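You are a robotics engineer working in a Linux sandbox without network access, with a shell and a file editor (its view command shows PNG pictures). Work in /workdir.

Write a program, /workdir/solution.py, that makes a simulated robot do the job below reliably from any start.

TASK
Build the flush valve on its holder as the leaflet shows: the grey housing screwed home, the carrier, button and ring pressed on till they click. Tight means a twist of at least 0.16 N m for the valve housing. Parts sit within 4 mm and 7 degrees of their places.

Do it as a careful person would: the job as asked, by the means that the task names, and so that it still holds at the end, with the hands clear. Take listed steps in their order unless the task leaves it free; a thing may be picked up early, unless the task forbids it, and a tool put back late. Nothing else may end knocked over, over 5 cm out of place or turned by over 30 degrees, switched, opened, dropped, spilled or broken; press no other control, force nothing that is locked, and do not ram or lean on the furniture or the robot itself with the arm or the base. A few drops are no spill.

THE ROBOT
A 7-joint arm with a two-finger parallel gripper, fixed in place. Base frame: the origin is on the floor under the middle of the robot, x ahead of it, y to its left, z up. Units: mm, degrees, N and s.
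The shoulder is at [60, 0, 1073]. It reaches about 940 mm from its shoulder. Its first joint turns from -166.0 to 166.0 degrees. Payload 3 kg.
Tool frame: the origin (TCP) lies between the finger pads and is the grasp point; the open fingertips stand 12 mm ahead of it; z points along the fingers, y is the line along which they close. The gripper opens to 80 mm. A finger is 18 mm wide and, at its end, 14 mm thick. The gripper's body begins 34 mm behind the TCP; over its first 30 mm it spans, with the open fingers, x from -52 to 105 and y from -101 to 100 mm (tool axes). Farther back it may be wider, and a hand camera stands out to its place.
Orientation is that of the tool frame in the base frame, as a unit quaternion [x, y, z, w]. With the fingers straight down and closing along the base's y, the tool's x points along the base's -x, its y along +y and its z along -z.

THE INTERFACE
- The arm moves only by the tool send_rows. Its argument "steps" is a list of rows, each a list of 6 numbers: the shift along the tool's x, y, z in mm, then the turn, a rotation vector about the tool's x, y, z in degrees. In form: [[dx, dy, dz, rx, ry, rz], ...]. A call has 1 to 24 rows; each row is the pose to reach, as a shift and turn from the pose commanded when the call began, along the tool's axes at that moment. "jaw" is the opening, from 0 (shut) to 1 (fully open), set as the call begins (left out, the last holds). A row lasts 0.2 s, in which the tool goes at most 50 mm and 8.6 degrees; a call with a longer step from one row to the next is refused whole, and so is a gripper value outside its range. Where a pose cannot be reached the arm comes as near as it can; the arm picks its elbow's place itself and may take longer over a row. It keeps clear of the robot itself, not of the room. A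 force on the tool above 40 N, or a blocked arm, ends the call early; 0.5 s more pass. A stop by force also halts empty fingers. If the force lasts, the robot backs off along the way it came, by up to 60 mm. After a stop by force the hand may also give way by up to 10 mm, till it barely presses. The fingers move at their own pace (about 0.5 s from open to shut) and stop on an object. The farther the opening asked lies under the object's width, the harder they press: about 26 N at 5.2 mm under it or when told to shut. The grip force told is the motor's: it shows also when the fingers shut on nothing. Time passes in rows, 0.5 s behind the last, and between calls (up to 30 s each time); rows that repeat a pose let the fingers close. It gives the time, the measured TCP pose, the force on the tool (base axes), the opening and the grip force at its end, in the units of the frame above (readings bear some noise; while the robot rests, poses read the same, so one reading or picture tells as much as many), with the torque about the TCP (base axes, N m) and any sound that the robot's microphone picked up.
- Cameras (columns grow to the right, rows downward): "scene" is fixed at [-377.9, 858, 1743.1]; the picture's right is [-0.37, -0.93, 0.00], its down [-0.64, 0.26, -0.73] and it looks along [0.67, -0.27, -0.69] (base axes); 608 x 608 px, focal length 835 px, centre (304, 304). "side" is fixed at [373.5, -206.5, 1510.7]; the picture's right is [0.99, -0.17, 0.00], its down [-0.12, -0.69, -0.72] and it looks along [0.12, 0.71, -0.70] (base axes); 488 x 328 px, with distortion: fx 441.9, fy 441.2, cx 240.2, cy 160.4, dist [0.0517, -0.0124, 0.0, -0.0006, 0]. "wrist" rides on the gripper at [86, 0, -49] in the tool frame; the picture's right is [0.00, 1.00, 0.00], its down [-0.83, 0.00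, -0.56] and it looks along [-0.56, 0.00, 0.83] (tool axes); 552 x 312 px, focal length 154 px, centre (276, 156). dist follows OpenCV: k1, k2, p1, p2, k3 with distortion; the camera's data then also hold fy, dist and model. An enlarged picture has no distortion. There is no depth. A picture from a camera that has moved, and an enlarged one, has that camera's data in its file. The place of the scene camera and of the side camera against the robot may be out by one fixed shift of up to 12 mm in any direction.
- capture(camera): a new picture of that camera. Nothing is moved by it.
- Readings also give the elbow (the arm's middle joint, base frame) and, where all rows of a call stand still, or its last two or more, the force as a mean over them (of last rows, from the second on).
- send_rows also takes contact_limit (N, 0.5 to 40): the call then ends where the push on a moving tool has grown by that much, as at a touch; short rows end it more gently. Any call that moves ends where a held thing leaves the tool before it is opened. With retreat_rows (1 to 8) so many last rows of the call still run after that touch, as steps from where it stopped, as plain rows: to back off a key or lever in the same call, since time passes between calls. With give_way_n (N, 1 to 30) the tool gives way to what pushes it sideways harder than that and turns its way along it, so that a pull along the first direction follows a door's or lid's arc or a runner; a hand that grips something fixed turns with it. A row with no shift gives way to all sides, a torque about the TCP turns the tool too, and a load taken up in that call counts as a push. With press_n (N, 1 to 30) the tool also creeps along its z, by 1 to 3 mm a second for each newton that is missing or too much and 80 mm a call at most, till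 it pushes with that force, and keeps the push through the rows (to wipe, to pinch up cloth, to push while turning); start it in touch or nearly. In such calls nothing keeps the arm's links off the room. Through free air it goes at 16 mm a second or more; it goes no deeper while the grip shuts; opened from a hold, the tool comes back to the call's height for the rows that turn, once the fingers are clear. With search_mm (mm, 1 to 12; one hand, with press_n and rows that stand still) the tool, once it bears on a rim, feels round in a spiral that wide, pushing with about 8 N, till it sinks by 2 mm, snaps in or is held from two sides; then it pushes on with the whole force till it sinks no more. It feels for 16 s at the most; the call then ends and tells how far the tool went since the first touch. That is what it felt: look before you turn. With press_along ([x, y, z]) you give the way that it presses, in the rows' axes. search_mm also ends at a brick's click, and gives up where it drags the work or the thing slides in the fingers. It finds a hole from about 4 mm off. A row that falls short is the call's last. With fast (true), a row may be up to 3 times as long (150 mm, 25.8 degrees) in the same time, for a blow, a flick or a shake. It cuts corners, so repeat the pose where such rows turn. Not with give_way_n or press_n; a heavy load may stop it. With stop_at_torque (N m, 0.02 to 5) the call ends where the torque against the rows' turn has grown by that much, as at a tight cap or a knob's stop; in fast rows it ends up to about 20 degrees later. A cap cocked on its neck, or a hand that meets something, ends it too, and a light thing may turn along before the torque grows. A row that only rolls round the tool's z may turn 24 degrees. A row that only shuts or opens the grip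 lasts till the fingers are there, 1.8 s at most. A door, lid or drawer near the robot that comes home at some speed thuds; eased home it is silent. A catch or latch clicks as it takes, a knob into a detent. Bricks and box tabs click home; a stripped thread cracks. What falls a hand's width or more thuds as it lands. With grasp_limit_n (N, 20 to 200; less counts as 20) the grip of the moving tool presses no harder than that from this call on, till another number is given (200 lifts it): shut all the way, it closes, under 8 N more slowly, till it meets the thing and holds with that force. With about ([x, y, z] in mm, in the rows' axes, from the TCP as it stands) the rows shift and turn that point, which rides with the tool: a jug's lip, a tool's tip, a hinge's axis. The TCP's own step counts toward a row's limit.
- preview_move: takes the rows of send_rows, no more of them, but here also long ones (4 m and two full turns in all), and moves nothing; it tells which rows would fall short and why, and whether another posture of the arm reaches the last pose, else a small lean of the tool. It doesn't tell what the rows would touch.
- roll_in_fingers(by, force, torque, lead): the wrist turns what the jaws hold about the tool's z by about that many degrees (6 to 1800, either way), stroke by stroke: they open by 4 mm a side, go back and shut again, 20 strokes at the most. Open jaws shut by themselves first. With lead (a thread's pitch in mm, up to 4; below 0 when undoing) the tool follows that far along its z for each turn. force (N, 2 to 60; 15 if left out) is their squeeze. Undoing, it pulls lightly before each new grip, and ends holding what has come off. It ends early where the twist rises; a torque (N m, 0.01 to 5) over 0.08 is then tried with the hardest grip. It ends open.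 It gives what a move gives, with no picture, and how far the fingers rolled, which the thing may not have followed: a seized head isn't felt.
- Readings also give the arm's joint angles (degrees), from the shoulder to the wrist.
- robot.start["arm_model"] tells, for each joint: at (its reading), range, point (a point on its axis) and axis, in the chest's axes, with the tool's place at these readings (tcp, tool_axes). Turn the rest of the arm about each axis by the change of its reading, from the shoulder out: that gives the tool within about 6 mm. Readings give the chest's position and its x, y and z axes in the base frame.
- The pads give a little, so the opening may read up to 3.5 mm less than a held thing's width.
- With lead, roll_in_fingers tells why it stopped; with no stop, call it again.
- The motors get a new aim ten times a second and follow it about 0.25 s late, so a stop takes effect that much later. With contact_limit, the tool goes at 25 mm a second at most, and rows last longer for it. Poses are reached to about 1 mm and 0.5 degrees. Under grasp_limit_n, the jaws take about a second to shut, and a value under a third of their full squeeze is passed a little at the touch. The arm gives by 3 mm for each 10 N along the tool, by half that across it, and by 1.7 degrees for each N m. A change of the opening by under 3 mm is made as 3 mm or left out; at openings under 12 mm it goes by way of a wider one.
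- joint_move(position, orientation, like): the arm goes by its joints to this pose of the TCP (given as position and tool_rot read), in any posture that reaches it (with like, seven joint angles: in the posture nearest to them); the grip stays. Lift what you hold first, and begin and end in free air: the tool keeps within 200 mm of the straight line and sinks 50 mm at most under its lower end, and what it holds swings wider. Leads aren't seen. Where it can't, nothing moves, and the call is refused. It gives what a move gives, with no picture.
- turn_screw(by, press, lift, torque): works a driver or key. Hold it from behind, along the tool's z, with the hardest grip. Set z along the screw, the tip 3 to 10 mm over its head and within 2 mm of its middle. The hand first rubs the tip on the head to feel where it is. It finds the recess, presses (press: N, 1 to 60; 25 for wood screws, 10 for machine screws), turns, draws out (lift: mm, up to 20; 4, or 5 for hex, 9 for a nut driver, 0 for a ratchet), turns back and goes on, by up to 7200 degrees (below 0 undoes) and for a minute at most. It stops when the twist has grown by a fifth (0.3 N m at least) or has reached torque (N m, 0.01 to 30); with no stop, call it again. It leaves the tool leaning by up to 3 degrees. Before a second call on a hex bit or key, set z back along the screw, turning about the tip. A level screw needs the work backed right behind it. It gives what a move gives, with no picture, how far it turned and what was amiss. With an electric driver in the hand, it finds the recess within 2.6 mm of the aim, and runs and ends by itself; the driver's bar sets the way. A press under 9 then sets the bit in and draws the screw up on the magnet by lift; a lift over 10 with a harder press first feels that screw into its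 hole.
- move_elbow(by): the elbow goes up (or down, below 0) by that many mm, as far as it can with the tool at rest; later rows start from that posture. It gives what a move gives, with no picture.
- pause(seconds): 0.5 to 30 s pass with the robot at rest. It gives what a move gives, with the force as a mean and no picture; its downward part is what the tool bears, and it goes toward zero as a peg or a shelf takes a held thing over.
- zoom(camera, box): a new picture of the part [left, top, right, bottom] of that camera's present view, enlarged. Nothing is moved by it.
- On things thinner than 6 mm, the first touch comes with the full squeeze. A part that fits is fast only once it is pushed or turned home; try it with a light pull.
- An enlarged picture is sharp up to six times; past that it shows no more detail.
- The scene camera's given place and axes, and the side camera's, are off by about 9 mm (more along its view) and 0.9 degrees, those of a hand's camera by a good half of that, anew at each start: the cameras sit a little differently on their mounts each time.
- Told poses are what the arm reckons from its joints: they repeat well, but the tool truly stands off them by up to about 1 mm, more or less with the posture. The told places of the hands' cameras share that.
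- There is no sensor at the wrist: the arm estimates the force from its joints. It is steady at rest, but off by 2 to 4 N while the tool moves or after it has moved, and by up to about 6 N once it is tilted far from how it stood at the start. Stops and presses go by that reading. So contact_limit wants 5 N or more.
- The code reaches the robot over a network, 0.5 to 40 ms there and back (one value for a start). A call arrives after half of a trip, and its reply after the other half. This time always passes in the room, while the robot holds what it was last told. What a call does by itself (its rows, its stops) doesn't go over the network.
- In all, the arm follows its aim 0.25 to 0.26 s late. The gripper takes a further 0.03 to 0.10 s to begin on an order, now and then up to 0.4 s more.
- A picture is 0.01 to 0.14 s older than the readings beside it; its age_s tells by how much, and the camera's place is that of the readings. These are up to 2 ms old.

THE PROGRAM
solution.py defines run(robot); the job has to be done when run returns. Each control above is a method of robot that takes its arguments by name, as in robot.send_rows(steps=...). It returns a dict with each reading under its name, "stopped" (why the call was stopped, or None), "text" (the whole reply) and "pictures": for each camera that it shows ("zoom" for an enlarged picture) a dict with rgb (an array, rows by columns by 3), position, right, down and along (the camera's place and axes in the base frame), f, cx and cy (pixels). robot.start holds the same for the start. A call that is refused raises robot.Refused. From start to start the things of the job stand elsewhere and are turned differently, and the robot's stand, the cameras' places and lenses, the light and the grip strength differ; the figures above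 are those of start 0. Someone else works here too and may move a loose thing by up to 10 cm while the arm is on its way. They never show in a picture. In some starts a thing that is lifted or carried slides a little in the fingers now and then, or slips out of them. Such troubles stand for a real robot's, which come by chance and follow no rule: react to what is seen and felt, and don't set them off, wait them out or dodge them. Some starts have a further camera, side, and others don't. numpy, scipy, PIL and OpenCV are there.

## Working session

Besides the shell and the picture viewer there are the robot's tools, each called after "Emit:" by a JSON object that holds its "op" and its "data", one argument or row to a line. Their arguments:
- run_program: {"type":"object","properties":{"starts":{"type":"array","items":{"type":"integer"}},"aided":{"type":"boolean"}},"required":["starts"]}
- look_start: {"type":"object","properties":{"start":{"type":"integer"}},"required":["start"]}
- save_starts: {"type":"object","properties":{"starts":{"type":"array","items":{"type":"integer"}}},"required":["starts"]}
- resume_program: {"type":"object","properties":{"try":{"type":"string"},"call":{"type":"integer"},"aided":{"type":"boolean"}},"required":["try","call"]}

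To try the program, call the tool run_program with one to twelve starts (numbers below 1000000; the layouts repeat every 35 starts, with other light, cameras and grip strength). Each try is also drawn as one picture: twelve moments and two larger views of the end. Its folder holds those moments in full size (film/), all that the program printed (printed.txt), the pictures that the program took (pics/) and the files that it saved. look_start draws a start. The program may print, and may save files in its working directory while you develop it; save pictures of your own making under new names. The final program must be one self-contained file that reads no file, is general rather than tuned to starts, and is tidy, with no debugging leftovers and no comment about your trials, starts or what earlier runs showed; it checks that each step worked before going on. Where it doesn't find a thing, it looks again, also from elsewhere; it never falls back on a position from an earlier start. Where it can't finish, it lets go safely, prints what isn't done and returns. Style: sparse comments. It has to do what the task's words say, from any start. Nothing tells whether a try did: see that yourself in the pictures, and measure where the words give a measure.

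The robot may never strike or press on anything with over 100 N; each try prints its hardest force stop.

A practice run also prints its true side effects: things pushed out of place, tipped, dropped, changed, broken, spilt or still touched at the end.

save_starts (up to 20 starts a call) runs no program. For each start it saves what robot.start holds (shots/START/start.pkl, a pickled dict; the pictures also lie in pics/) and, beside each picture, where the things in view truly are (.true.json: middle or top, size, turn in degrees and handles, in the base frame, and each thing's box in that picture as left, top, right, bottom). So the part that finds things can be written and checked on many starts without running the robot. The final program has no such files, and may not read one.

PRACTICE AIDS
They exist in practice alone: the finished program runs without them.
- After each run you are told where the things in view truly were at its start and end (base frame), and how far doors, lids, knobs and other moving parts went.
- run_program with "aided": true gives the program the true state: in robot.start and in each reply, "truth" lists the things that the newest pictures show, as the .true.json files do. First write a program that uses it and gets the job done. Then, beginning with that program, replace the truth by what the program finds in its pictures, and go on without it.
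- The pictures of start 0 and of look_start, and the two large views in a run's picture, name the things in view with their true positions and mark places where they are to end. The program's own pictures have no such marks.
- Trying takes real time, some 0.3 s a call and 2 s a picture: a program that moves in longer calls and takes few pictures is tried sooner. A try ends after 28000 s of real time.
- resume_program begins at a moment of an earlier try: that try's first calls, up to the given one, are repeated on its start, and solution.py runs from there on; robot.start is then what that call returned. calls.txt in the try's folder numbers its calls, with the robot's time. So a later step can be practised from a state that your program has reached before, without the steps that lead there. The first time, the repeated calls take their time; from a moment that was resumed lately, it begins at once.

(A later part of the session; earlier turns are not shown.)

```bash
cd /workdir && cut -c1-330 runs/019_start0/log.txt
```

```text
[49s 41r #55] search_table [] {'housing': ([731.0, 275.0, 770.0], [1.0, -0.2, 0.0])}
[90s 61r #81] explore mount [-6.92 -0.83  7.69 -0.29  0.16  0.03] base [439.18 508.8  757.75] {'blue': [242.0, 709.0], 'green': [591.0, 534.0], 'seal': [464.0, 629.0], 'housing': [731.0, 275.0], 'pipe': [206.0, 631.0], 'carrier': [388.0, 676.0], 'ring': [658.0, 205.0], 'button': [403.0, 367.0]}
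[102s 69r #90] sight green [589.3  531.91 752.75] moved [-1.57 -1.61  0.  ] 1.0
[106s 71r #94] sight green [589.35 531.87 752.75] moved [ 0.05 -0.04  0.  ] 1.0
[114s 76r #103] check_load green [ 0.43  0.14 26.87] [ -1.07  -0.41 -57.29] 0.99 w 41.2
[114s 76r #103] grasp green direct True w 41.2 ff 26.0 tilt 1 [43.8 56.   1.9 71.3 -2.1 53.1 46. ]
[121s 83r #108] check_load green [ 0.39  0.14 26.89] [ -1.11  -0.01 -57.29] 1.0 w 41.2
[137s 94r #123] lower 747.0:1 745.9:2 744.8:0 743.7:0 742.8:1 741.9:1 740.8:2 740.5:4 740.5:7 740.5:3 drift [0.1 0.2] F [-1.16 -0.68  3.16]
[140s 95r #125] set_down [544.  320.1 817.4]
[150s 102r #133] sight seal [462.95 627.14 743.75] moved [-0.63 -1.82  0.  ] 0.99
[155s 104r #137] sight seal [462.97 626.98 743.75] moved [ 0.03 -0.16  0.  ] 1.0
[164s 109r #146] check_load seal [-1.18 -0.03 15.12] [  1.63   0.11 -57.28] 1.0 w 43.0
[164s 109r #146] grasp seal direct True w 43.0 ff 25.3 tilt 0 [51.  56.7  8.8 72.8 -9.1 51.5 34.3]
[170s 115r #151] check_load seal [-0.53 -0.04 14.78] [ -0.28   0.46 -57.3 ] 1.0 w 43.0
[173s 118r #156] aim base [ 0.33  0.12 70.  ] 0.97
[225s 164r #203] lower 830.3:1 828.8:2 827.3:2 825.8:2 824.4:2 823.2:3 822.7:5 822.3:7 822.3:10 822.3:12 822.1:16 820.3:17 818.0:13 816.4:14 814.5:12 812.7:13 811.8:13 810.1:12 808.4:12 807.2:14 805.8:13 804.1:13 802.4:12 801.4:12 799.2:13 798.2:13 796.1:13 795.4:12 793.2:12 792.7:12 790.6:13 788.7:13 787.7:12 785.4:13 784.1:12 
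[230s 167r #207] inspect seal 0.31078146060531253 0.93 [ 0.03  0.44 24.  ]
[258s 210r #230] lower 793.4:3 792.2:2 790.3:1 789.9:3 789.9:6 789.8:10 789.6:13 789.6:16 789.6:18 789.5:22 789.5:25 789.5:28 789.5:31 789.5:33 789.4:37 789.6:17 drift [0.5 1. ] F [-3.63 -0.93 16.61]
[260s 211r #231] press ('seal', np.float64(0.31078146060531253), 31) -0.35 
[268s 215r #240] sight pipe [203.21 628.36 814.75] moved [-2.64 -2.23  0.  ] 0.99
[273s 217r #244] sight pipe [203.1  628.44 814.75] moved [-0.11  0.08  0.  ] 0.93
[281s 222r #253] check_load pipe [  2.4   -0.39 142.04] [ -0.54   0.29 -57.3 ] 0.82 w 25.4
[281s 222r #253] grasp pipe direct True w 25.4 ff 26.2 tilt 0 [ 76.1  27.2   1.2 105.1  -1.1  47.8  75.7]
[286s 226r #257] check_load pipe [  1.38  -0.32 146.09] [ -0.6    0.13 -57.3 ] 0.98 w 25.4
[289s 228r #262] aim seal [ 0.86  1.2  32.  ] 0.92
[313s 247r #281] lower 795.2:2 793.8:2 792.6:0 790.5:2 790.2:4 790.2:6 790.1:10 790.1:12 790.1:15 790.1:17 789.9:21 789.6:22 789.7:10 drift [0.7 0.1] F [-2.06 -0.78 10.23]
[317s 250r #285] inspect pipe -0.03410029577730711 1.0 [-0.13 -0.4  32.  ]
[325s 254r #292] sight blue [241.61 706.92 759.75] moved [-0.02 -1.62  0.  ] 1.0
[330s 255r #296] sight blue [241.52 707.08 759.75] moved [-0.09  0.16  0.  ] 1.0
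[335s 259r #302] check_load blue [ 0.22  0.11 42.  ] [ -0.98  -0.05 -57.29] 1.0 w 45.6
[335s 259r #302] grasp blue direct True w 45.6 ff 26.0 tilt 0 [75.5 50.1  0.2 80.  -0.1 49.9 75.4]
[342s 265r #307] check_load blue [ 0.02  0.06 42.13] [ -1.16   0.05 -57.29] 1.0 w 45.1
[344s 266r #310] aim pipe [ -0.23  -0.22 182.  ] 1.0
[362s 284r #322] lower 871.8:1 870.9:1 869.6:2 867.9:1 866.0:0 drift [ 0.  -0.1] F [-2.03  1.57  0.28]
[367s 287r #326] inspect blue 0.36770164906113223 0.98 [-0.08 -0.25 36.  ]
[380s 295r #335] sight housing [729.46 273.45 768.75] moved [-1.79 -1.39  0.  ] 0.84
[386s 298r #339] sight housing [729.38 273.34 768.75] moved [-0.09 -0.11  0.  ] 0.91
[392s 303r #345] check_load housing [-75.45  -0.34  -0.98] [57.3   0.35  0.  ] 0.98 w 57.9
[392s 303r #345] grasp housing direct True w 57.9 ff 26.5 tilt 0 [  17.8   54.6    4.7   74.    -5.    51.7 -146.5]
[394s 305r #346]    ! send_rows [759.6, 270.1, 891.8] [18.6, 47.9, 3.6, 73.0, -3.3, 59.2, -147.3] stopped in row 4: the held thing left the tool; the commanded pose is now the measured one {}
[394s 305r #346] PRINT housing: the housing slipped out of the fingers
[407s 314r #361] search_table [] {'green': ([545.0, 320.0, 753.0], [0.0, 0.0, 1.0]), 'housing': ([707.0, 287.0, 769.0], [1.0, -0.2, 0.0])}
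[417s 320r #367] sight housing [706.22 287.   768.75] moved [-0.78 -0.34  0.  ] 0.76
[423s 323r #371] sight housing [706.21 285.98 768.75] moved [-0.   -1.02  0.  ] 0.74
[429s 328r #377] check_load housing [-74.77  -3.26  -1.42] [57.24  2.56  0.12] 1.0 w 58.6
[429s 328r #377] grasp housing direct True w 58.6 ff 25.9 tilt 0 [  17.2   51.3    7.2   80.3   -7.7   48.9 -144.5]
[438s 337r #382] check_load housing [-74.87  -2.77  -0.79] [57.26  2.2  -0.24] 0.99 w 58.6
[471s 372r #401] lower 774.5:2 774.5:5 774.5:10 774.5:13 774.4:17 774.4:10 drift [-0.3 -0.1] F [-3.42 -1.39  9.94]
[481s 378r #407] housing_height 4.72 1.0
[496s 389r #418] housing_height 4.3 0.99
[508s 399r #426] housing_height 3.89 1.0
[524s 409r #437] housing_height 3.36 0.96
[539s 417r #448] housing_height 2.89 0.97
[553s 427r #457] housing_height 2.97 0.99
[568s 436r #467] housing_height 2.41 0.95
[583s 449r #478] housing_height 1.95 0.99
[599s 460r #489] housing_height 1.58 0.99
[613s 471r #500] housing_height 1.2 0.99
[627s 482r #509] housing_height 0.81 1.0
[635s 487r #516]    ! send_rows [436.8, 508.9, 847.6] [77.9, 43.8, -8.0, 112.3, -102.8, 78.4, -22.2] stopped in row 8: the torque grew by the amount asked; the commanded pose is now the measured one {}
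[638s 490r #520] housing_height 0.78 0.96
[645s 495r #526]    ! send_rows [440.0, 508.9, 847.7] [77.8, 41.3, -9.9, 117.4, -114.4, 74.4, -16.8] stopped in row 4: the torque grew by the amount asked; the commanded pose is now the measured one {}
[648s 497r #530] housing_height 0.81 0.97
[661s 504r #538] sight green [545.8  319.77 752.75] moved [0.46 0.17 0.  ] 0.99
[666s 506r #542] sight green [545.86 319.84 752.75] moved [0.06 0.07 0.  ] 1.0
[671s 510r #548] check_load green [ 0.42 -0.01 26.74] [  0.15   0.07 -57.3 ] 0.99 w 41.0
[671s 510r #548] grasp green direct True w 41.0 ff 26.1 tilt 0 [ 41.9  30.5  -8.2 119.8   8.2  30.2 -50.6]
[678s 516r #552] check_load green [ 0.84 -0.   26.56] [ -1.37   0.13 -57.28] 1.0 w 40.6
[678s 517r #554] aim pipe [ -0.18  -0.17 182.  ] 1.0
[693s 541r #563] lower 888.0:2 886.0:3 884.9:2 883.5:2 881.4:1 drift [-0.4  0. ] F [-1.29  0.23  1.24]
[698s 544r #567] inspect green -0.7311410498671194 1.0 [  0.34   0.11 112.  ]
[704s 548r #572] sight carrier [386.73 673.36 756.55] moved [-0.84 -2.43  0.  ] 0.96
[709s 551r #576] sight carrier [386.82 673.86 756.55] moved [0.08 0.5  0.  ] 0.84
[715s 556r #582] check_load carrier [ 0.65  0.09 35.63] [  0.49  -0.15 -57.3 ] 0.95 w 9.0
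[715s 556r #582] grasp carrier direct True w 9.0 ff 26.2 tilt 0 [ 62.9  54.8   1.9  72.1  -2.   53.5 -28.9]
[721s 562r #586] check_load carrier [ 0.74  0.06 35.56] [  0.48  -0.08 -57.3 ] 0.99 w 9.0
[722s 563r #588] aim pipe [ -0.22  -0.16 182.  ] 0.98
[746s 615r #611]    ! send_rows [439.7, 509.6, 959.6] [60.1, 21.9, -7.5, 105.9, 3.4, 52.5, 6.3]  {'heard': 'snap'}
[754s 638r #618] lower 941.8:1 940.1:2 939.2:2 937.7:2 935.6:1 935.2:3 934.3:5 933.7:6 932.9:8 929.9:6 929.9:8 929.9:9 929.2:12 928.9:15 928.4:16 928.4:18 928.0:19 924.0:15 924.0:18 924.0:19 924.0:23 924.0:24 923.9:28 924.1:29 924.2:15 drift [0.1 0.4] F [-1.73 -1.79 15.28]
[759s 645r #622] inspect carrier 0.5154107413674183 0.94 [ -0.27   0.12 166.  ]
[771s 653r #632]    ! send_rows [438.5, 509.4, 959.8] [59.4, 21.7, -6.6, 106.2, 3.0, 52.4, 6.6] stopped in row 2: the force on the tool passed its limit at 40 N (the readings are from after the stop); the commanded pose is now {}
[771s 653r #632] lower 950.7:2 949.4:3 947.9:2 947.8:4 947.8:2 drift [0.  0.3] F [-1.5  0.6  1.8]
[772s 655r #633] press ('carrier', np.float64(0.5154107413674183), 31) 1.05 snap
[782s 660r #639] sight button [402.89 366.22 748.45] moved [-0.15 -0.5   0.  ] 1.0
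[787s 662r #643] sight button [403.1  366.56 748.45] moved [0.21 0.34 0.  ] 1.0
[794s 667r #652] check_load button [ 1.16 -0.01 14.64] [  0.3    0.09 -57.3 ] 1.0 w 22.3
[794s 667r #652] grasp button direct True w 22.3 ff 24.7 tilt 0 [ 89.8  30.7 -38.  133.3  42.3  28.  -29.7]
[804s 676r #657] check_load button [ 0.86 -0.01 14.75] [  0.51   0.09 -57.3 ] 1.0 w 22.3
[806s 678r #661] aim carrier [  0.36   0.46 199.6 ] 0.98
[825s 711r #678]    ! send_rows [440.9, 510.4, 962.0] [50.1, 21.9, 3.4, 105.3, -1.3, 53.0, 9.1]  {'heard': 'snap'}
[834s 740r #686] lower 960.7:2 958.6:3 957.0:2 956.0:1 954.5:0 952.0:1 951.3:1 949.7:1 948.6:3 948.5:6 948.4:7 948.2:10 948.1:12 948.0:14 947.2:15 947.1:17 947.1:21 946.9:22 944.7:23 944.7:25 944.7:28 944.7:30 944.7:16 drift [0.6 0.6] F [-1.94  0.73 16.1 ]
[839s 747r #690] inspect button 0.4797997870383597 1.0 [  0.08   0.58 189.  ]
[866s 795r #715] lower 968.4:3 967.1:2 965.7:2 965.1:5 965.1:7 965.0:9 965.0:10 965.1:13 965.0:15 965.0:19 965.0:21 965.0:24 964.9:26 965.0:29 964.8:30 964.8:34 964.9:37 964.9:20 drift [0.5 0.9] F [-1.76 -1.36 19.71]
[868s 797r #716] press ('button', np.float64(0.4797997870383597), 31) 0.75 snapsnap
[876s 802r #722] sight ring [657.29 204.78 746.25] moved [-1.1  -0.55  0.  ] 1.0
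[881s 804r #726] sight ring [657.58 205.16 746.26] moved [0.3  0.38 0.  ] 0.99
[888s 809r #734] check_load ring [ 0.65  0.04 14.8 ] [  0.15  -0.11 -57.3 ] 1.0 w 49.2
[888s 809r #734] grasp ring direct True w 49.2 ff 25.9 tilt 0 [ 23.6  38.   -4.8 107.6   4.8  34.6 -33. ]
[894s 813r #736]    ! send_rows [534.0, 425.0, 986.1] [41.9, 20.0, -0.1, 104.3, 0.5, 55.8, -5.0] stopped in row 12: the held thing left the tool; the commanded pose is now the measured one {'heard': 'thud'}
[894s 813r #736] PRINT ring: the ring slipped out of the fingers
[900s 821r #748] search_table [] {'ring': ([528.0, 427.0, 746.0], [0.0, 0.0, 1.0])}
[908s 825r #753] sight ring [527.02 426.45 746.25] moved [-0.52 -0.32  0.  ] 0.99
[913s 828r #757] sight ring [527.05 426.6  746.25] moved [0.03 0.14 0.  ] 0.94
[921s 833r #766] check_load ring [-0.1   0.09 14.96] [  0.01  -0.17 -57.3 ] 1.0 w 49.0
[921s 833r #766] grasp ring direct True w 49.0 ff 26.2 tilt 0 [ 32.   38.5  10.6 107.7 -11.4  34.8 -82.8]
[930s 842r #771] check_load ring [-0.02  0.13 14.94] [ -0.06  -0.15 -57.3 ] 1.0 w 48.5
[933s 845r #776] aim carrier [  0.17   0.5  199.6 ] 0.99
[960s 896r #801]    ! send_rows [440.2, 509.9, 962.6] [50.3, 21.4, 3.3, 106.1, -1.8, 52.0, -155.4]  {'heard': 'snap'}
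[967s 917r #807] lower 966.3:0 965.1:1 962.9:1 962.0:2 960.6:3 959.4:3 956.8:2 955.9:2 954.5:2 952.3:3 951.3:2 950.0:3 949.0:5 948.9:7 948.8:10 948.8:12 948.7:13 948.5:17 948.4:18 947.7:19 947.4:21 946.1:21 946.0:25 946.0:26 945.9:29 945.9:14 drift [1.3 1.4] F [-1.14 -0.67 14.17]
[971s 920r #811] inspect ring 1.237638679956035 0.99 [  0.45   0.49 189.  ]
[998s 977r #835] lower 964.7:1 963.6:1 961.0:2 960.7:3 960.7:6 960.7:9 960.8:11 960.7:14 960.8:15 960.7:18 960.7:20 960.8:23 960.9:25 960.9:28 960.9:30 960.9:34 960.9:17 drift [0.6 0.4] F [-2.76 -0.48 16.71]
[999s 980r #836] press ('ring', np.float64(1.237638679956035), 31) 1.15 snapsnapthudsnap
[999s 980r #836] PRINT The flush valve is built.
```

View /workdir/runs/019_start0/film.png

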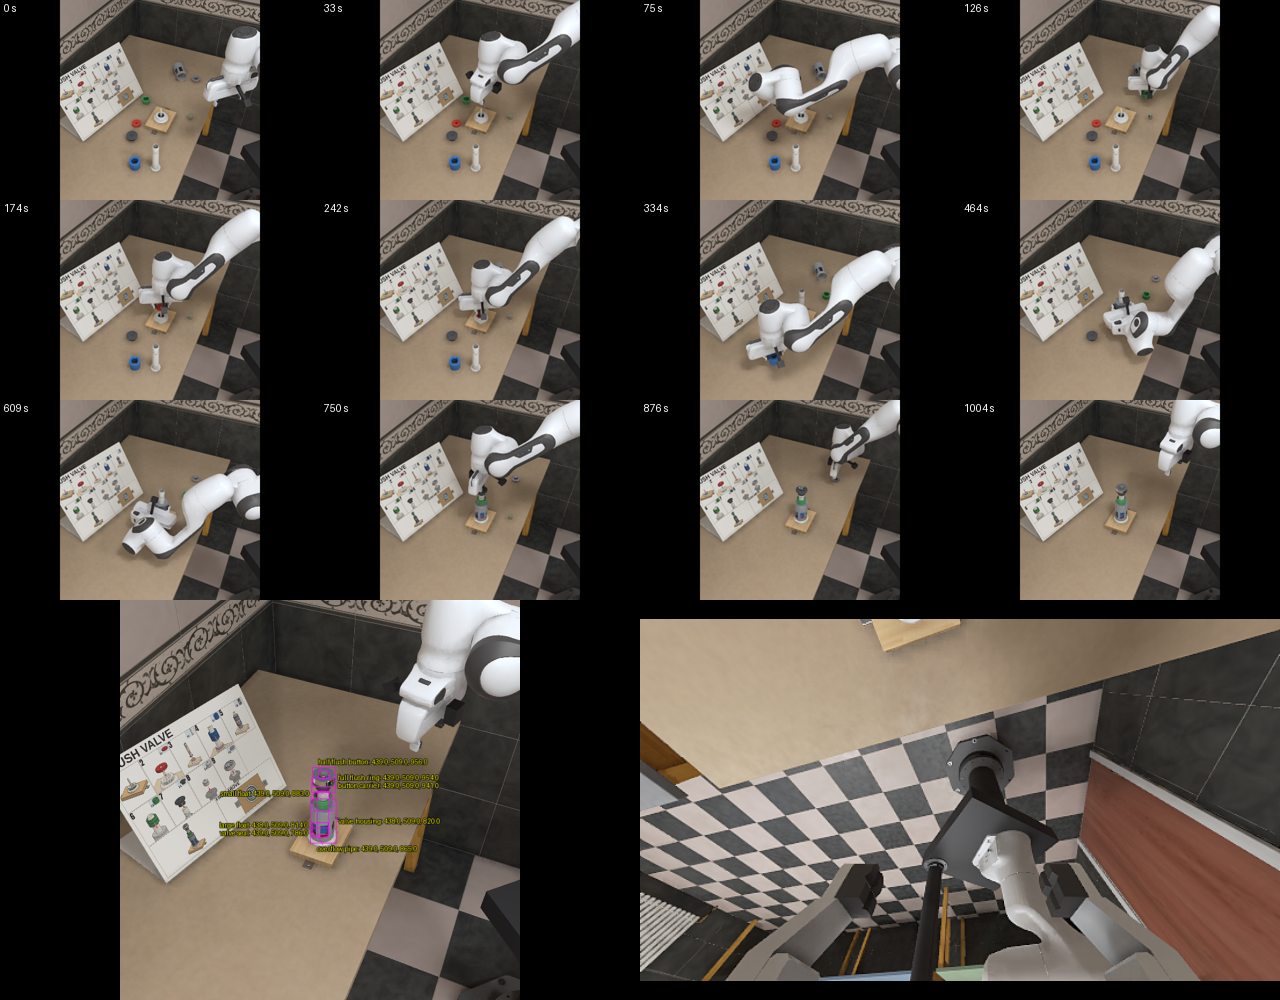

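```bash
cd /workdir && wc -l src/*.py && cat mk.sh && cat src/a_base.py src/g_job.py
```

```text
   57 src/a_base.py
  271 src/b_vision.py
   28 src/c_parts.py
  199 src/c_survey.py
  144 src/d_arm.py
  179 src/e_hand.py
  185 src/f_look.py
  457 src/g_job.py
 1520 total
#!/bin/bash
# ./mk.sh exp.py : library + debug shim + experiment;  ./mk.sh dev : job + shim;  ./mk.sh final
if [ "$1" = final ]; then cat src/[a-g]_*.py > solution.py
elif [ "$1" = dev ]; then cat src/[a-g]_*.py dbg.py dbg_job.py > solution.py
else cat src/[a-f]_*.py dbg.py $1 > solution.py; fi
python3 -m py_compile solution.py
"""Builds the flush valve on its holder, guided by the wrist camera."""
from itertools import product
from typing import NamedTuple

import cv2
import numpy as np
from scipy.optimize import least_squares
from scipy.spatial import cKDTree
from scipy.spatial.transform import Rotation

UP = np.array([0.0, 0.0, 1.0])


def vec(*xs):
    return np.array(xs, float)


def unit(v):
    return v / np.linalg.norm(v, axis=-1, keepdims=True)


def flat(v):
    return vec(v[0], v[1], 0.0)


def turn(rotvec_deg):
    return Rotation.from_rotvec(rotvec_deg, degrees=True).as_matrix()


def heading(deg):
    return vec(np.cos(np.radians(deg)), np.sin(np.radians(deg)), 0.0)


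def bearing(v):
    return float(np.degrees(np.arctan2(v[1], v[0])))


def angle(a, b):
    return float(np.degrees(np.arccos(np.clip(unit(a) @ unit(b), -1, 1))))


def swing(a, b):
    """The shortest turn that takes direction a to direction b."""
    return turn(unit(np.cross(a, b) + 1e-9) * angle(a, b))


def across(axis):
    a = unit(np.cross(axis, UP if abs(axis[2]) < 0.7 else vec(0, 1, 0)))
    return a, np.cross(axis, a)


def hand(yaw, tilt=0.0):
    """Tool axes with the camera toward yaw; with tilt the fingers point that way and the camera rises."""
    s, c = np.sin(np.radians(tilt)), np.cos(np.radians(tilt))
    z, x = s * heading(yaw) - c * UP, c * heading(yaw) + s * UP
    return np.column_stack([x, np.cross(z, x), z])



# ---------------------------------------------------------------- the job

class Step(NamedTuple):
    tip: float      # the fingertips' height over the part's foot, in the grip
    width: float    # the part's width there
    onto: str       # the built part that it is aimed at
    entry: float    # its foot's height over the base's foot where it meets the stack
    home: float     # and where it ends
    push: float     # N, in the grip
    face: float     # the height of the face that fingertips can press on
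    spread: float   # their opening for that


STEPS = {'seal': Step(1.5, 46, 'base', 70, 24, 26, 8, 15),
         'pipe': Step(120, 26, 'seal', 70, 32, 20, 150, 0),
         'blue': Step(30, 47, 'pipe', 182, 36, 12, 40, 31),
         'housing': Step(64, 58, 'pipe', 182, 12, 14, 100, 36),
         'green': Step(15, 42, 'pipe', 182, 112, 12, 26, 31),
         'carrier': Step(24.5, 10, 'pipe', 182, 166, 27, 23, 18),
         'button': Step(3, 23, 'carrier', 199.6, 189, 27, 17.4, 0),
         'ring': Step(3, 50, 'carrier', 206.4, 189, 27, 13, 29)}
CLICKING = ('carrier', 'button', 'ring')
FINGERTIP = 12.0
GIVE = 0.3          # mm per N along the tool


def opening_for(name):
    return min(80, STEPS[name].width + 24)


def grasps(body, outward):
    """Options (cost, [hover, grip], whether the part can go on the stack in that grip)."""
    step, options = STEPS[body.name], []

    def offer(cost, tcp, axes, direct, back=45):
        options.append((cost + 25 * (not direct), [(tcp - back * axes[:, 2], axes), (tcp, axes)], direct))

    if body.axis[2] > 0.9 and body.name != 'housing':
        for yaw in outward + np.arange(0, 360, 15):
            for tilt in (0, 12, -12, 24, -24, 33, 40):
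                pad = vec(-np.clip(tilt / 5, -9, 9), 0, FINGERTIP)
                height = step.tip + (9 - abs(pad[0])) * np.sin(np.radians(abs(tilt)))
                tcp = body.at(height) - hand(yaw, tilt) @ pad
                offer(abs(tilt) / 4, tcp, hand(yaw, tilt), tilt == 0)
                if tilt == 40:
                    offer(20, tcp - step.width / 10 * heading(yaw), hand(yaw, tilt), False)
    elif body.axis[2] > 0.9:
        for yaw in range(0, 360, 15):
            offer(0, body.at(step.tip + FINGERTIP), hand(yaw, 90), True, 70)
    else:
        palm = [part[4:] for part in hand_boxes(80)]
        shares = {0.76: 0, 0.66: 2, 0.87: 3, 0.09: 6, 0.5: 9, 0.3: 9} if body.shape.height > 60 else {0.5: 0}
        for way, tilt, roll, share, back in product((1, -1), range(-45, 46, 15), range(-14, 15, 7), shares, (0, 5)):
            axes = turn(body.axis * roll) @ hand(bearing(way * body.axis), tilt)
            tcp = body.at(share * body.shape.height) - back * axes[:, 2]
            if box_gap((body.skin - tcp) @ axes, palm) > 3:
                direct = body.name == 'housing' and way == 1 and share > 0.6 and tilt == 0
                offer(shares[share] + abs(tilt) / 4 + abs(roll) / 3 + back / 2 + 5 * (way < 0), tcp, axes, direct, 65)
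    return options


def along_with(pose, old, new):
    """The pose that stands to the new body as this one does to the old."""
    rot = swing(old.axis, new.axis)
    return new.middle + rot @ (pose[0] - old.middle), rot @ pose[1]


def carrying(load, foot, yaw, axis=UP):
    """The hand's pose, heading about yaw, that gives the load that foot and axis."""
    axes = swing(hand(yaw) @ load.axis, axis) @ hand(yaw)
    return foot - axes @ load.foot, axes


class Job:
    def __init__(self, robot):
        self.arm = Arm(robot)
        self.room, self.lookout = self.arm.room, Lookout(self.arm)
        self.done, self.cleared = [], []
        self.clicks = 0

    def build(self):
        self.lookout.explore()
        for name in ORDER[2:]:
            self.persist(self.bring_out, name)
        for name in ORDER:
            self.persist(self.add, name)
            self.done.append(name)

    def persist(self, action, name):
        """Does something with a part; after a mishap gets clear, finds what is missing and tries again."""
        for attempt in range(9):
            try:
                if attempt:
                    self.back_off()
                load = self.arm.load
                if load is not None and (load.name != name or action != self.add or attempt % 2 == 0):
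                    self.set_down()
                if self.arm.load is None and self.lookout.missing():
                    self.seek(name)
                return action(name)
            except Mishap as mishap:
                print(f'{LABELS[name]}: {mishap}')
        raise Mishap(f'the {LABELS[name]} could not be fitted')

    def add(self, name):
        if name not in self.room.built:
            if self.arm.load is None:
                self.fetch(name)
            self.put_on(name)
        if name == 'housing':
            self.screw()
        else:
            self.seat(name)

    def level(self, height, over=None):
        """The point at that height over the base's foot, on the stack's axis or over a given point."""
        base = self.room.built['base'].foot
        return flat(base if over is None else over) + (base[2] + height) * UP

    def stack_top(self):
        return max(body.top[2] for body in self.room.built.values())

    # -------- taking a part

    def seek(self, name):
        """Finds what is missing: on the stack if it was lost there, else on the table."""
        if name in self.lookout.missing() and np.linalg.norm(flat(self.arm.tcp - self.level(0))) < 40:
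            self.inspect(name)
        self.lookout.search_table(self.arm.tcp)
        if name in self.lookout.missing() and self.inspect(name) is None:
            raise Mishap('it is nowhere to be seen')

    def grasps(self, name):
        body = self.room.loose[name]
        return grasps(body, self.lookout.toward(body.middle))

    def best_grasp(self, name, cloud):
        return self.room.choose(self.grasps(name), hand_boxes(opening_for(name)), cloud, self.arm.q)

    def bring_out(self, name):
        """While the holder is bare, moves the part if the stack would later be in the way of taking it."""
        earlier = ORDER[:ORDER.index(name)]
        stack = np.vstack([Body(other, self.level(STEPS[other].home)).skin for other in earlier])
        swollen = [stack + 12 * way for way in (UP, *map(heading, (0, 90, 180, 270)))]
        later = self.best_grasp(name, np.vstack([self.room.cloud(*ORDER), *swollen]))
        if later is None or not later[0][2] and self.best_grasp(name, self.room.cloud(name)):
            self.clear_way(name)
            self.grasp(name)
            self.set_down()

    def clear_way(self, name):
        """Moves the loose parts that leave no way to take this one."""
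        room = self.room
        while self.best_grasp(name, room.cloud(name)) is None:
            free = self.best_grasp(name, room.cloud(*room.loose))
            if free is None or len(self.cleared) > 12:
                raise Mishap('it is out of reach')
            tcp, axes = map(np.array, zip(*free[0][1]))
            q, boxes = room.chain.solve(tcp, axes, free[1])[0], hand_boxes(opening_for(name))
            other = min(set(room.loose) - {name}, key=lambda n: room.gaps(q, boxes, room.loose[n].skin).min())
            self.cleared.append(other)
            self.grasp(other)
            self.set_down()

    def fetch(self, name):
        """Takes the part, setting it down in a better place first if it cannot be taken the right way."""
        for _ in range(3):
            self.clear_way(name)
            if self.grasp(name):
                return
            self.set_down()
        raise Mishap('no good grip was found')

    def sight(self, body, reach):
        """The loose part as a close look shows it."""
        self.arm.rest()
        view, others = self.arm.close_up(body, reach), self.room.bodies(body.name)
        seen, share = slide([view], search(view, body, reach, others)[0], others)
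        if share < 0.5:
            del self.room.loose[body.name]
            raise Mishap('it is not where it was')
        self.room.loose[body.name] = seen
        return seen

    def grasp(self, name):
        """Takes the part off the table; tells whether it can go on the stack in that grip."""
        arm, body = self.arm, self.room.loose[name]
        _, (hover, grip), direct = arm.go(self.grasps(name), opening_for(name), without=[name])
        self.lookout.check_around()
        seen = self.sight(body, 12)
        arm.move(*along_with(hover, body, seen))
        arm.move(*along_with(grip, body, seen), step=4, contact_limit=12)
        seen = self.sight(seen, 4)
        arm.settle(*along_with(grip, body, seen))
        arm.shut(seen)
        del self.room.loose[name]
        if not -6 < arm.width - STEPS[name].width < 3 and seen.axis[2] > 0.9 or arm.width < 3:
            arm.jaws(opening_for(name))
            raise Mishap('the fingers did not close on it rightly')
        self.lookout.fallen.add(name)
        arm.move(arm.tcp + 40 * UP, step=8)
        self.check_load()
        return direct

    def check_load(self):
        """Measures how the part sits in the fingers."""
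        arm = self.arm
        arm.rest()
        view, held = arm.close_up(arm.held, 8), arm.held
        x, y, z = arm.axes.T
        pivot = (arm.tcp - held.foot) @ held.axis
        held = held.shifted(y * ((arm.tcp - held.at(pivot)) @ y))
        for leans in ((0,), (-6, 6, -12, 12, -20, 20)):
            guesses = [Body(held.name, held.at(pivot) - pivot * axis, axis) for axis in (turn(y * a) @ held.axis for a in leans)]
            seen = max((search(view, guess, 9, plane=(x, z)) for guess in guesses), key=lambda pair: pair[1])[0]
            seen, share = fit([view], seen, shift=(3, 1, 3), lean=2, axes=arm.axes, pivot=pivot)
            if share > 0.6:
                arm.load = seen.seen_from(view.tcp, view.axes)
                return
        raise Mishap('it cannot be made out in the fingers')

    def free_spots(self):
        """Places on the table within easy reach, clear of things, of the ways to them and of the stack's far side."""
        room, base = self.room, self.level(0)
        way = np.arange(0, 260, 20)[:, None]
        lanes = [base + way * heading(self.lookout.toward(base))]
        lanes += [body.middle - way * heading(self.lookout.toward(body.middle)) for body in room.loose.values()]
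        spots = self.lookout.places(15, 60)
        space, lane, stack = (cKDTree(points[:, :2]).query(spots[:, :2])[0]
                              for points in (room.cloud(), np.vstack(lanes), lanes[0]))
        radius = np.linalg.norm((spots - room.chain.shoulder)[:, :2], axis=1)
        merit = np.minimum(space, 120) + np.minimum(lane, 110) / 2 + np.minimum(stack, 190) / 2 - np.abs(radius - 580) / 5
        return spots[peaks(np.where(space > 55, merit, -999), spots, 60, 6)]

    def set_down(self):
        """Puts the load on a free place: upright, or lying if it is the housing or cannot be stood up."""
        arm, load, options = self.arm, self.arm.load, []
        for rank, spot in enumerate(self.free_spots()):
            for yaw in range(0, 360, 20):
                rests = [(spot, UP, 0)] * (load.name != 'housing')
                if abs(load.axis[0]) > 0.6:
                    axis = heading(yaw) * np.sign(load.axis[0])
                    rests.append((spot + load.shape.radius * UP - axis * load.shape.height / 2, axis, 30))
                for foot, axis, cost in rests:
                    poses = [carrying(load, foot + height * UP, yaw, axis) for height in (40, 0)]
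                    options.append((cost + 2 * rank, poses, (foot, yaw, axis)))
        foot, yaw, axis = arm.go(options)[2]
        try:
            self.check_load()
        except Mishap:
            if arm.load is None:
                raise
        arm.settle(*carrying(arm.load, foot + 8 * UP, yaw, axis))
        self.lower(arm.tcp[2] - 18, 5, step=1.0)
        body = arm.held
        arm.jaws(opening_for(load.name))
        self.room.loose[load.name] = Body(load.name, flat(body.foot) + foot[2] * UP, axis)
        arm.move(arm.tcp - 50 * arm.axes[:, 2], step=10)

    # -------- putting it on

    def lower(self, lowest, limit, step=1.5, quick_to=None):
        """Creeps down to a height or till the push reaches the limit, then takes the push off.

        Gives the height reached and the push there."""
        arm = self.arm
        arm.rest()
        free = arm.force[2]
        if quick_to is not None and quick_to < arm.tcp[2]:
            arm.follow(line(arm.tcp, arm.axes, flat(arm.tcp) + quick_to * UP, arm.axes, 2), contact_limit=9)
        for _ in range(int(max(arm.tcp[2] - lowest, 0) / step) + 12):
            if arm.tcp[2] < lowest + step / 2 or arm.nudge(-step * UP) or arm.force[2] - free > limit:
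                break
        reached, push = arm.tcp[2], arm.force[2] - free
        if push > 4:
            arm.nudge(UP * push * GIVE * (0.5 + 0.5 * abs(arm.axes[2, 2])))
        return reached, push

    def aim(self, name):
        """Where the top of a built part is, as seen from here."""
        arm, body = self.arm, self.room.built[name]
        others = self.room.bodies(name) + [arm.held] * (arm.load is not None)
        view = arm.close_up(body, 6, low=max(body.shape.height - 30, 0) * (name == 'pipe'))
        seen, share = slide([view], search(view, body, 4, others)[0], others)
        if share < 0.5:
            raise Mishap(f'the {LABELS[name]} cannot be made out on the holder')
        return seen.top

    def put_on(self, name):
        arm, step = self.arm, STEPS[name]
        over = self.room.built[step.onto].top
        end = step.home
        if name in ('blue', 'green'):
            end = max(end, step.entry - 31 - (arm.tcp - arm.held.foot) @ arm.held.axis)
        options = [(0, [carrying(arm.load, self.level(h, over), yaw) for h in (step.entry + 40, end)], yaw)
                   for yaw in range(0, 360, 15)]
        yaw = arm.go(options, without=self.room.built)[2]
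        self.check_load()
        arm.settle(*carrying(arm.load, self.level(step.entry + 40, over), yaw))
        over = (over + self.level(0)) / 2 if name == 'housing' else self.aim(step.onto)
        arm.settle(*carrying(arm.load, self.level(step.entry + 4, over), yaw))
        above = arm.tcp[2] - arm.held.foot[2]
        if name in ('blue', 'green'):
            end = max(step.home, step.entry - 31 - above)
        floor = self.level(end)[2] + above
        self.clicks = arm.sounds.count('snap')
        reached, _ = self.lower(floor - (0 if end > step.home else 6), step.push,
                                quick_to=None if step.push > 20 else floor + 7)
        if reached - floor > (9 if name == 'housing' else (step.entry - end) * 0.6):
            raise Mishap('it does not go on')
        self.room.built[name] = Body(name, self.level(step.home, over))
        arm.jaws(opening_for(name))
        self.withdraw()

    def withdraw(self):
        """Takes the open hand, or the held part, off the stack."""
        arm = self.arm
        if arm.load is None and arm.axes[2, 2] > -0.7:
            arm.move(arm.tcp - 70 * arm.axes[:, 2], step=10)
        else:
            lowest = arm.tcp[2] - FINGERTIP if arm.load is None else arm.held.foot[2]
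            arm.move(arm.tcp + max(self.stack_top() + 33 - lowest, 0) * UP, step=8)

    def back_off(self):
        """Gets the hand clear of what it was working on."""
        arm = self.arm
        arm.rest()
        if arm.load is None and arm.width < 60 and arm.squeeze > 5:
            arm.jaws(min(arm.width + 20, 80))
        if np.linalg.norm(flat(arm.tcp - self.level(0))) < 40:
            self.withdraw()
        elif arm.tcp[2] < self.room.table + 200:
            arm.move(arm.tcp + 40 * (UP if arm.load else -arm.axes[:, 2]), step=8)

    # -------- seating it

    def inspect(self, name, opening=80):
        """Looks for the part on the stack; gives how far it is over its place there, or None."""
        arm, room, step = self.arm, self.room, STEPS[name]
        over = room.built[step.onto].top if step.home > 100 else self.level(0)
        home = Body(name, self.level(step.home, over))
        others = room.bodies(name)
        tcp = flat(over) + (max(self.stack_top(), home.top[2]) + 45) * UP
        if np.linalg.norm(arm.tcp - tcp) > 12 or arm.axes[2, 2] > -0.98:
            arm.go([(0, [(tcp, hand(yaw))]) for yaw in range(0, 360, 15)], opening)
        arm.rest()
        room.built.pop(name, None)
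        for low, high in ((0, 0), (0, step.entry - step.home)):
            view = arm.close_up(home, 6, high=home.shape.height + high + 6)
            guesses = [search(view, home.shifted(h * UP), 2.5, others) for h in np.arange(low, high + 1, 3)]
            seen = max(guesses, key=lambda pair: pair[1])[0]
            seen, share = fit([view], seen, others, shift=(1, 1, 3), lean=1)
            if share > 0.55:
                room.built[name] = Body(name, self.level(step.home, seen.top))
                return seen.foot[2] - home.foot[2]
        return None

    def seat(self, name):
        """Sees that the part is down in its place, pressing it there if it is a push fit or has stuck."""
        arm, step = self.arm, STEPS[name]
        for attempt in range(3):
            high = self.inspect(name)
            if high is None:
                raise Mishap('it is not on the holder')
            if high < 3 and name not in (*CLICKING, 'seal'):
                return
            high = self.press(name, high, 31 + 2 * attempt)
            clicked = arm.sounds.count('snap') > self.clicks
            if high < 2.5 and (name not in CLICKING or clicked or attempt == 2):
                return
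        raise Mishap('it does not go home')

    def press(self, name, high, force):
        """Presses the part down with the fingertips; gives how far over its place it then is."""
        arm, step = self.arm, STEPS[name]
        home = self.room.built[name].at(step.face) + FINGERTIP * UP
        lowest = max(home[2] - 4, self.stack_top() - 31)
        if abs(arm.width - step.spread) > 1:
            arm.jaws(step.spread)
        arm.settle(flat(home) + arm.tcp[2] * UP, hand(bearing(arm.axes[:, 0])))
        arm.move(flat(home) + max(home[2] + high + 5, lowest) * UP, step=4, contact_limit=12)
        reached, _ = self.lower(lowest, force)
        self.withdraw()
        return reached - home[2]

    def screw(self):
        """Turns the housing home, stroke by stroke, from the side."""
        arm, room = self.arm, self.room
        centre = self.level(STEPS['housing'].home + 78)
        options = [((70 - span) / 4, [(centre - 70 * heading(yaw), hand(yaw, 90))]
                    + [(centre, hand(yaw - k * span / 2, 90)) for k in range(3)], (yaw, yaw - span))
                   for yaw in range(0, 360, 10) for span in (70, 50, 30)]
        first, last = arm.go(options, 80, without=room.built)[2]
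        arm.move(centre, hand(first, 90), step=8, contact_limit=12)

        def stroke(to, sink=0.0, **options):
            now = to + (bearing(arm.axes[:, 2]) - to + 180) % 360 - 180
            n = int(abs(to - now) / (4 if sink else 7)) + 1
            arm.follow([(centre - sink * UP * k / n, hand(now + (to - now) * k / n, 90)) for k in range(1, n + 1)], **options)
            return abs((bearing(arm.axes[:, 2]) - now + 180) % 360 - 180)

        heights, firm = [self.housing_height()], 0
        for _ in range(int(1500 / (first - last))):
            arm.settle(centre, hand(first, 90))
            arm.jaws(0, grasp_limit_n=22)
            arm.rest()
            if abs(arm.width - STEPS['housing'].width) > 5:
                break
            turned = stroke(last, 1.0, stop_at_torque=0.6)
            firm = firm + 1 if arm.stopped and (turned < 30 or not firm) else 0
            arm.jaws(80, grasp_limit_n=200)
            stroke(first)
            heights.append(self.housing_height())
            strokes = int(250 / (first - last)) + 1
            still = len(heights) > strokes and heights[-strokes - 1] - heights[-1] < 0.4
            if heights[-1] < 2.2 and (firm >= 2 or still):
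                self.withdraw()
                return
            if firm >= 4:
                break
        arm.jaws(80, grasp_limit_n=200)
        raise Mishap('it does not screw home')

    def housing_height(self):
        """How far the housing stands over its place, seen from the side."""
        home, others = Body('housing', self.level(STEPS['housing'].home)), self.room.bodies('housing')
        self.arm.rest()
        view = self.arm.close_up(home, 6, low=50, high=116)
        seen = max((search(view, home.shifted(h * UP), 1.5, others) for h in range(0, 14)), key=lambda pair: pair[1])[0]
        seen, share = fit([view], seen, others, shift=(0.3, 0.3, 3))
        if share < 0.5:
            raise Mishap('it cannot be made out on the holder')
        return seen.foot[2] - home.foot[2]

    def leave(self):
        """Puts down what is held and takes the hand well clear."""
        try:
            self.back_off()
            if self.arm.load is not None:
                self.set_down()
            tcp = self.lookout.out_at(self.lookout.toward(self.arm.tcp), 430) + 380 * UP
            self.arm.go([(0, [(tcp, hand(yaw))]) for yaw in range(0, 360, 30)], 80)
        except Mishap as mishap:
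            print(f'while leaving: {mishap}')


def run(robot):
    job = Job(robot)
    try:
        job.build()
    except (Mishap, robot.Refused) as trouble:
        print(f'{trouble}. Not done: ' + ', '.join(LABELS[name] for name in ORDER if name not in job.done))
    else:
        print('The flush valve is built.')
    job.leave()
```

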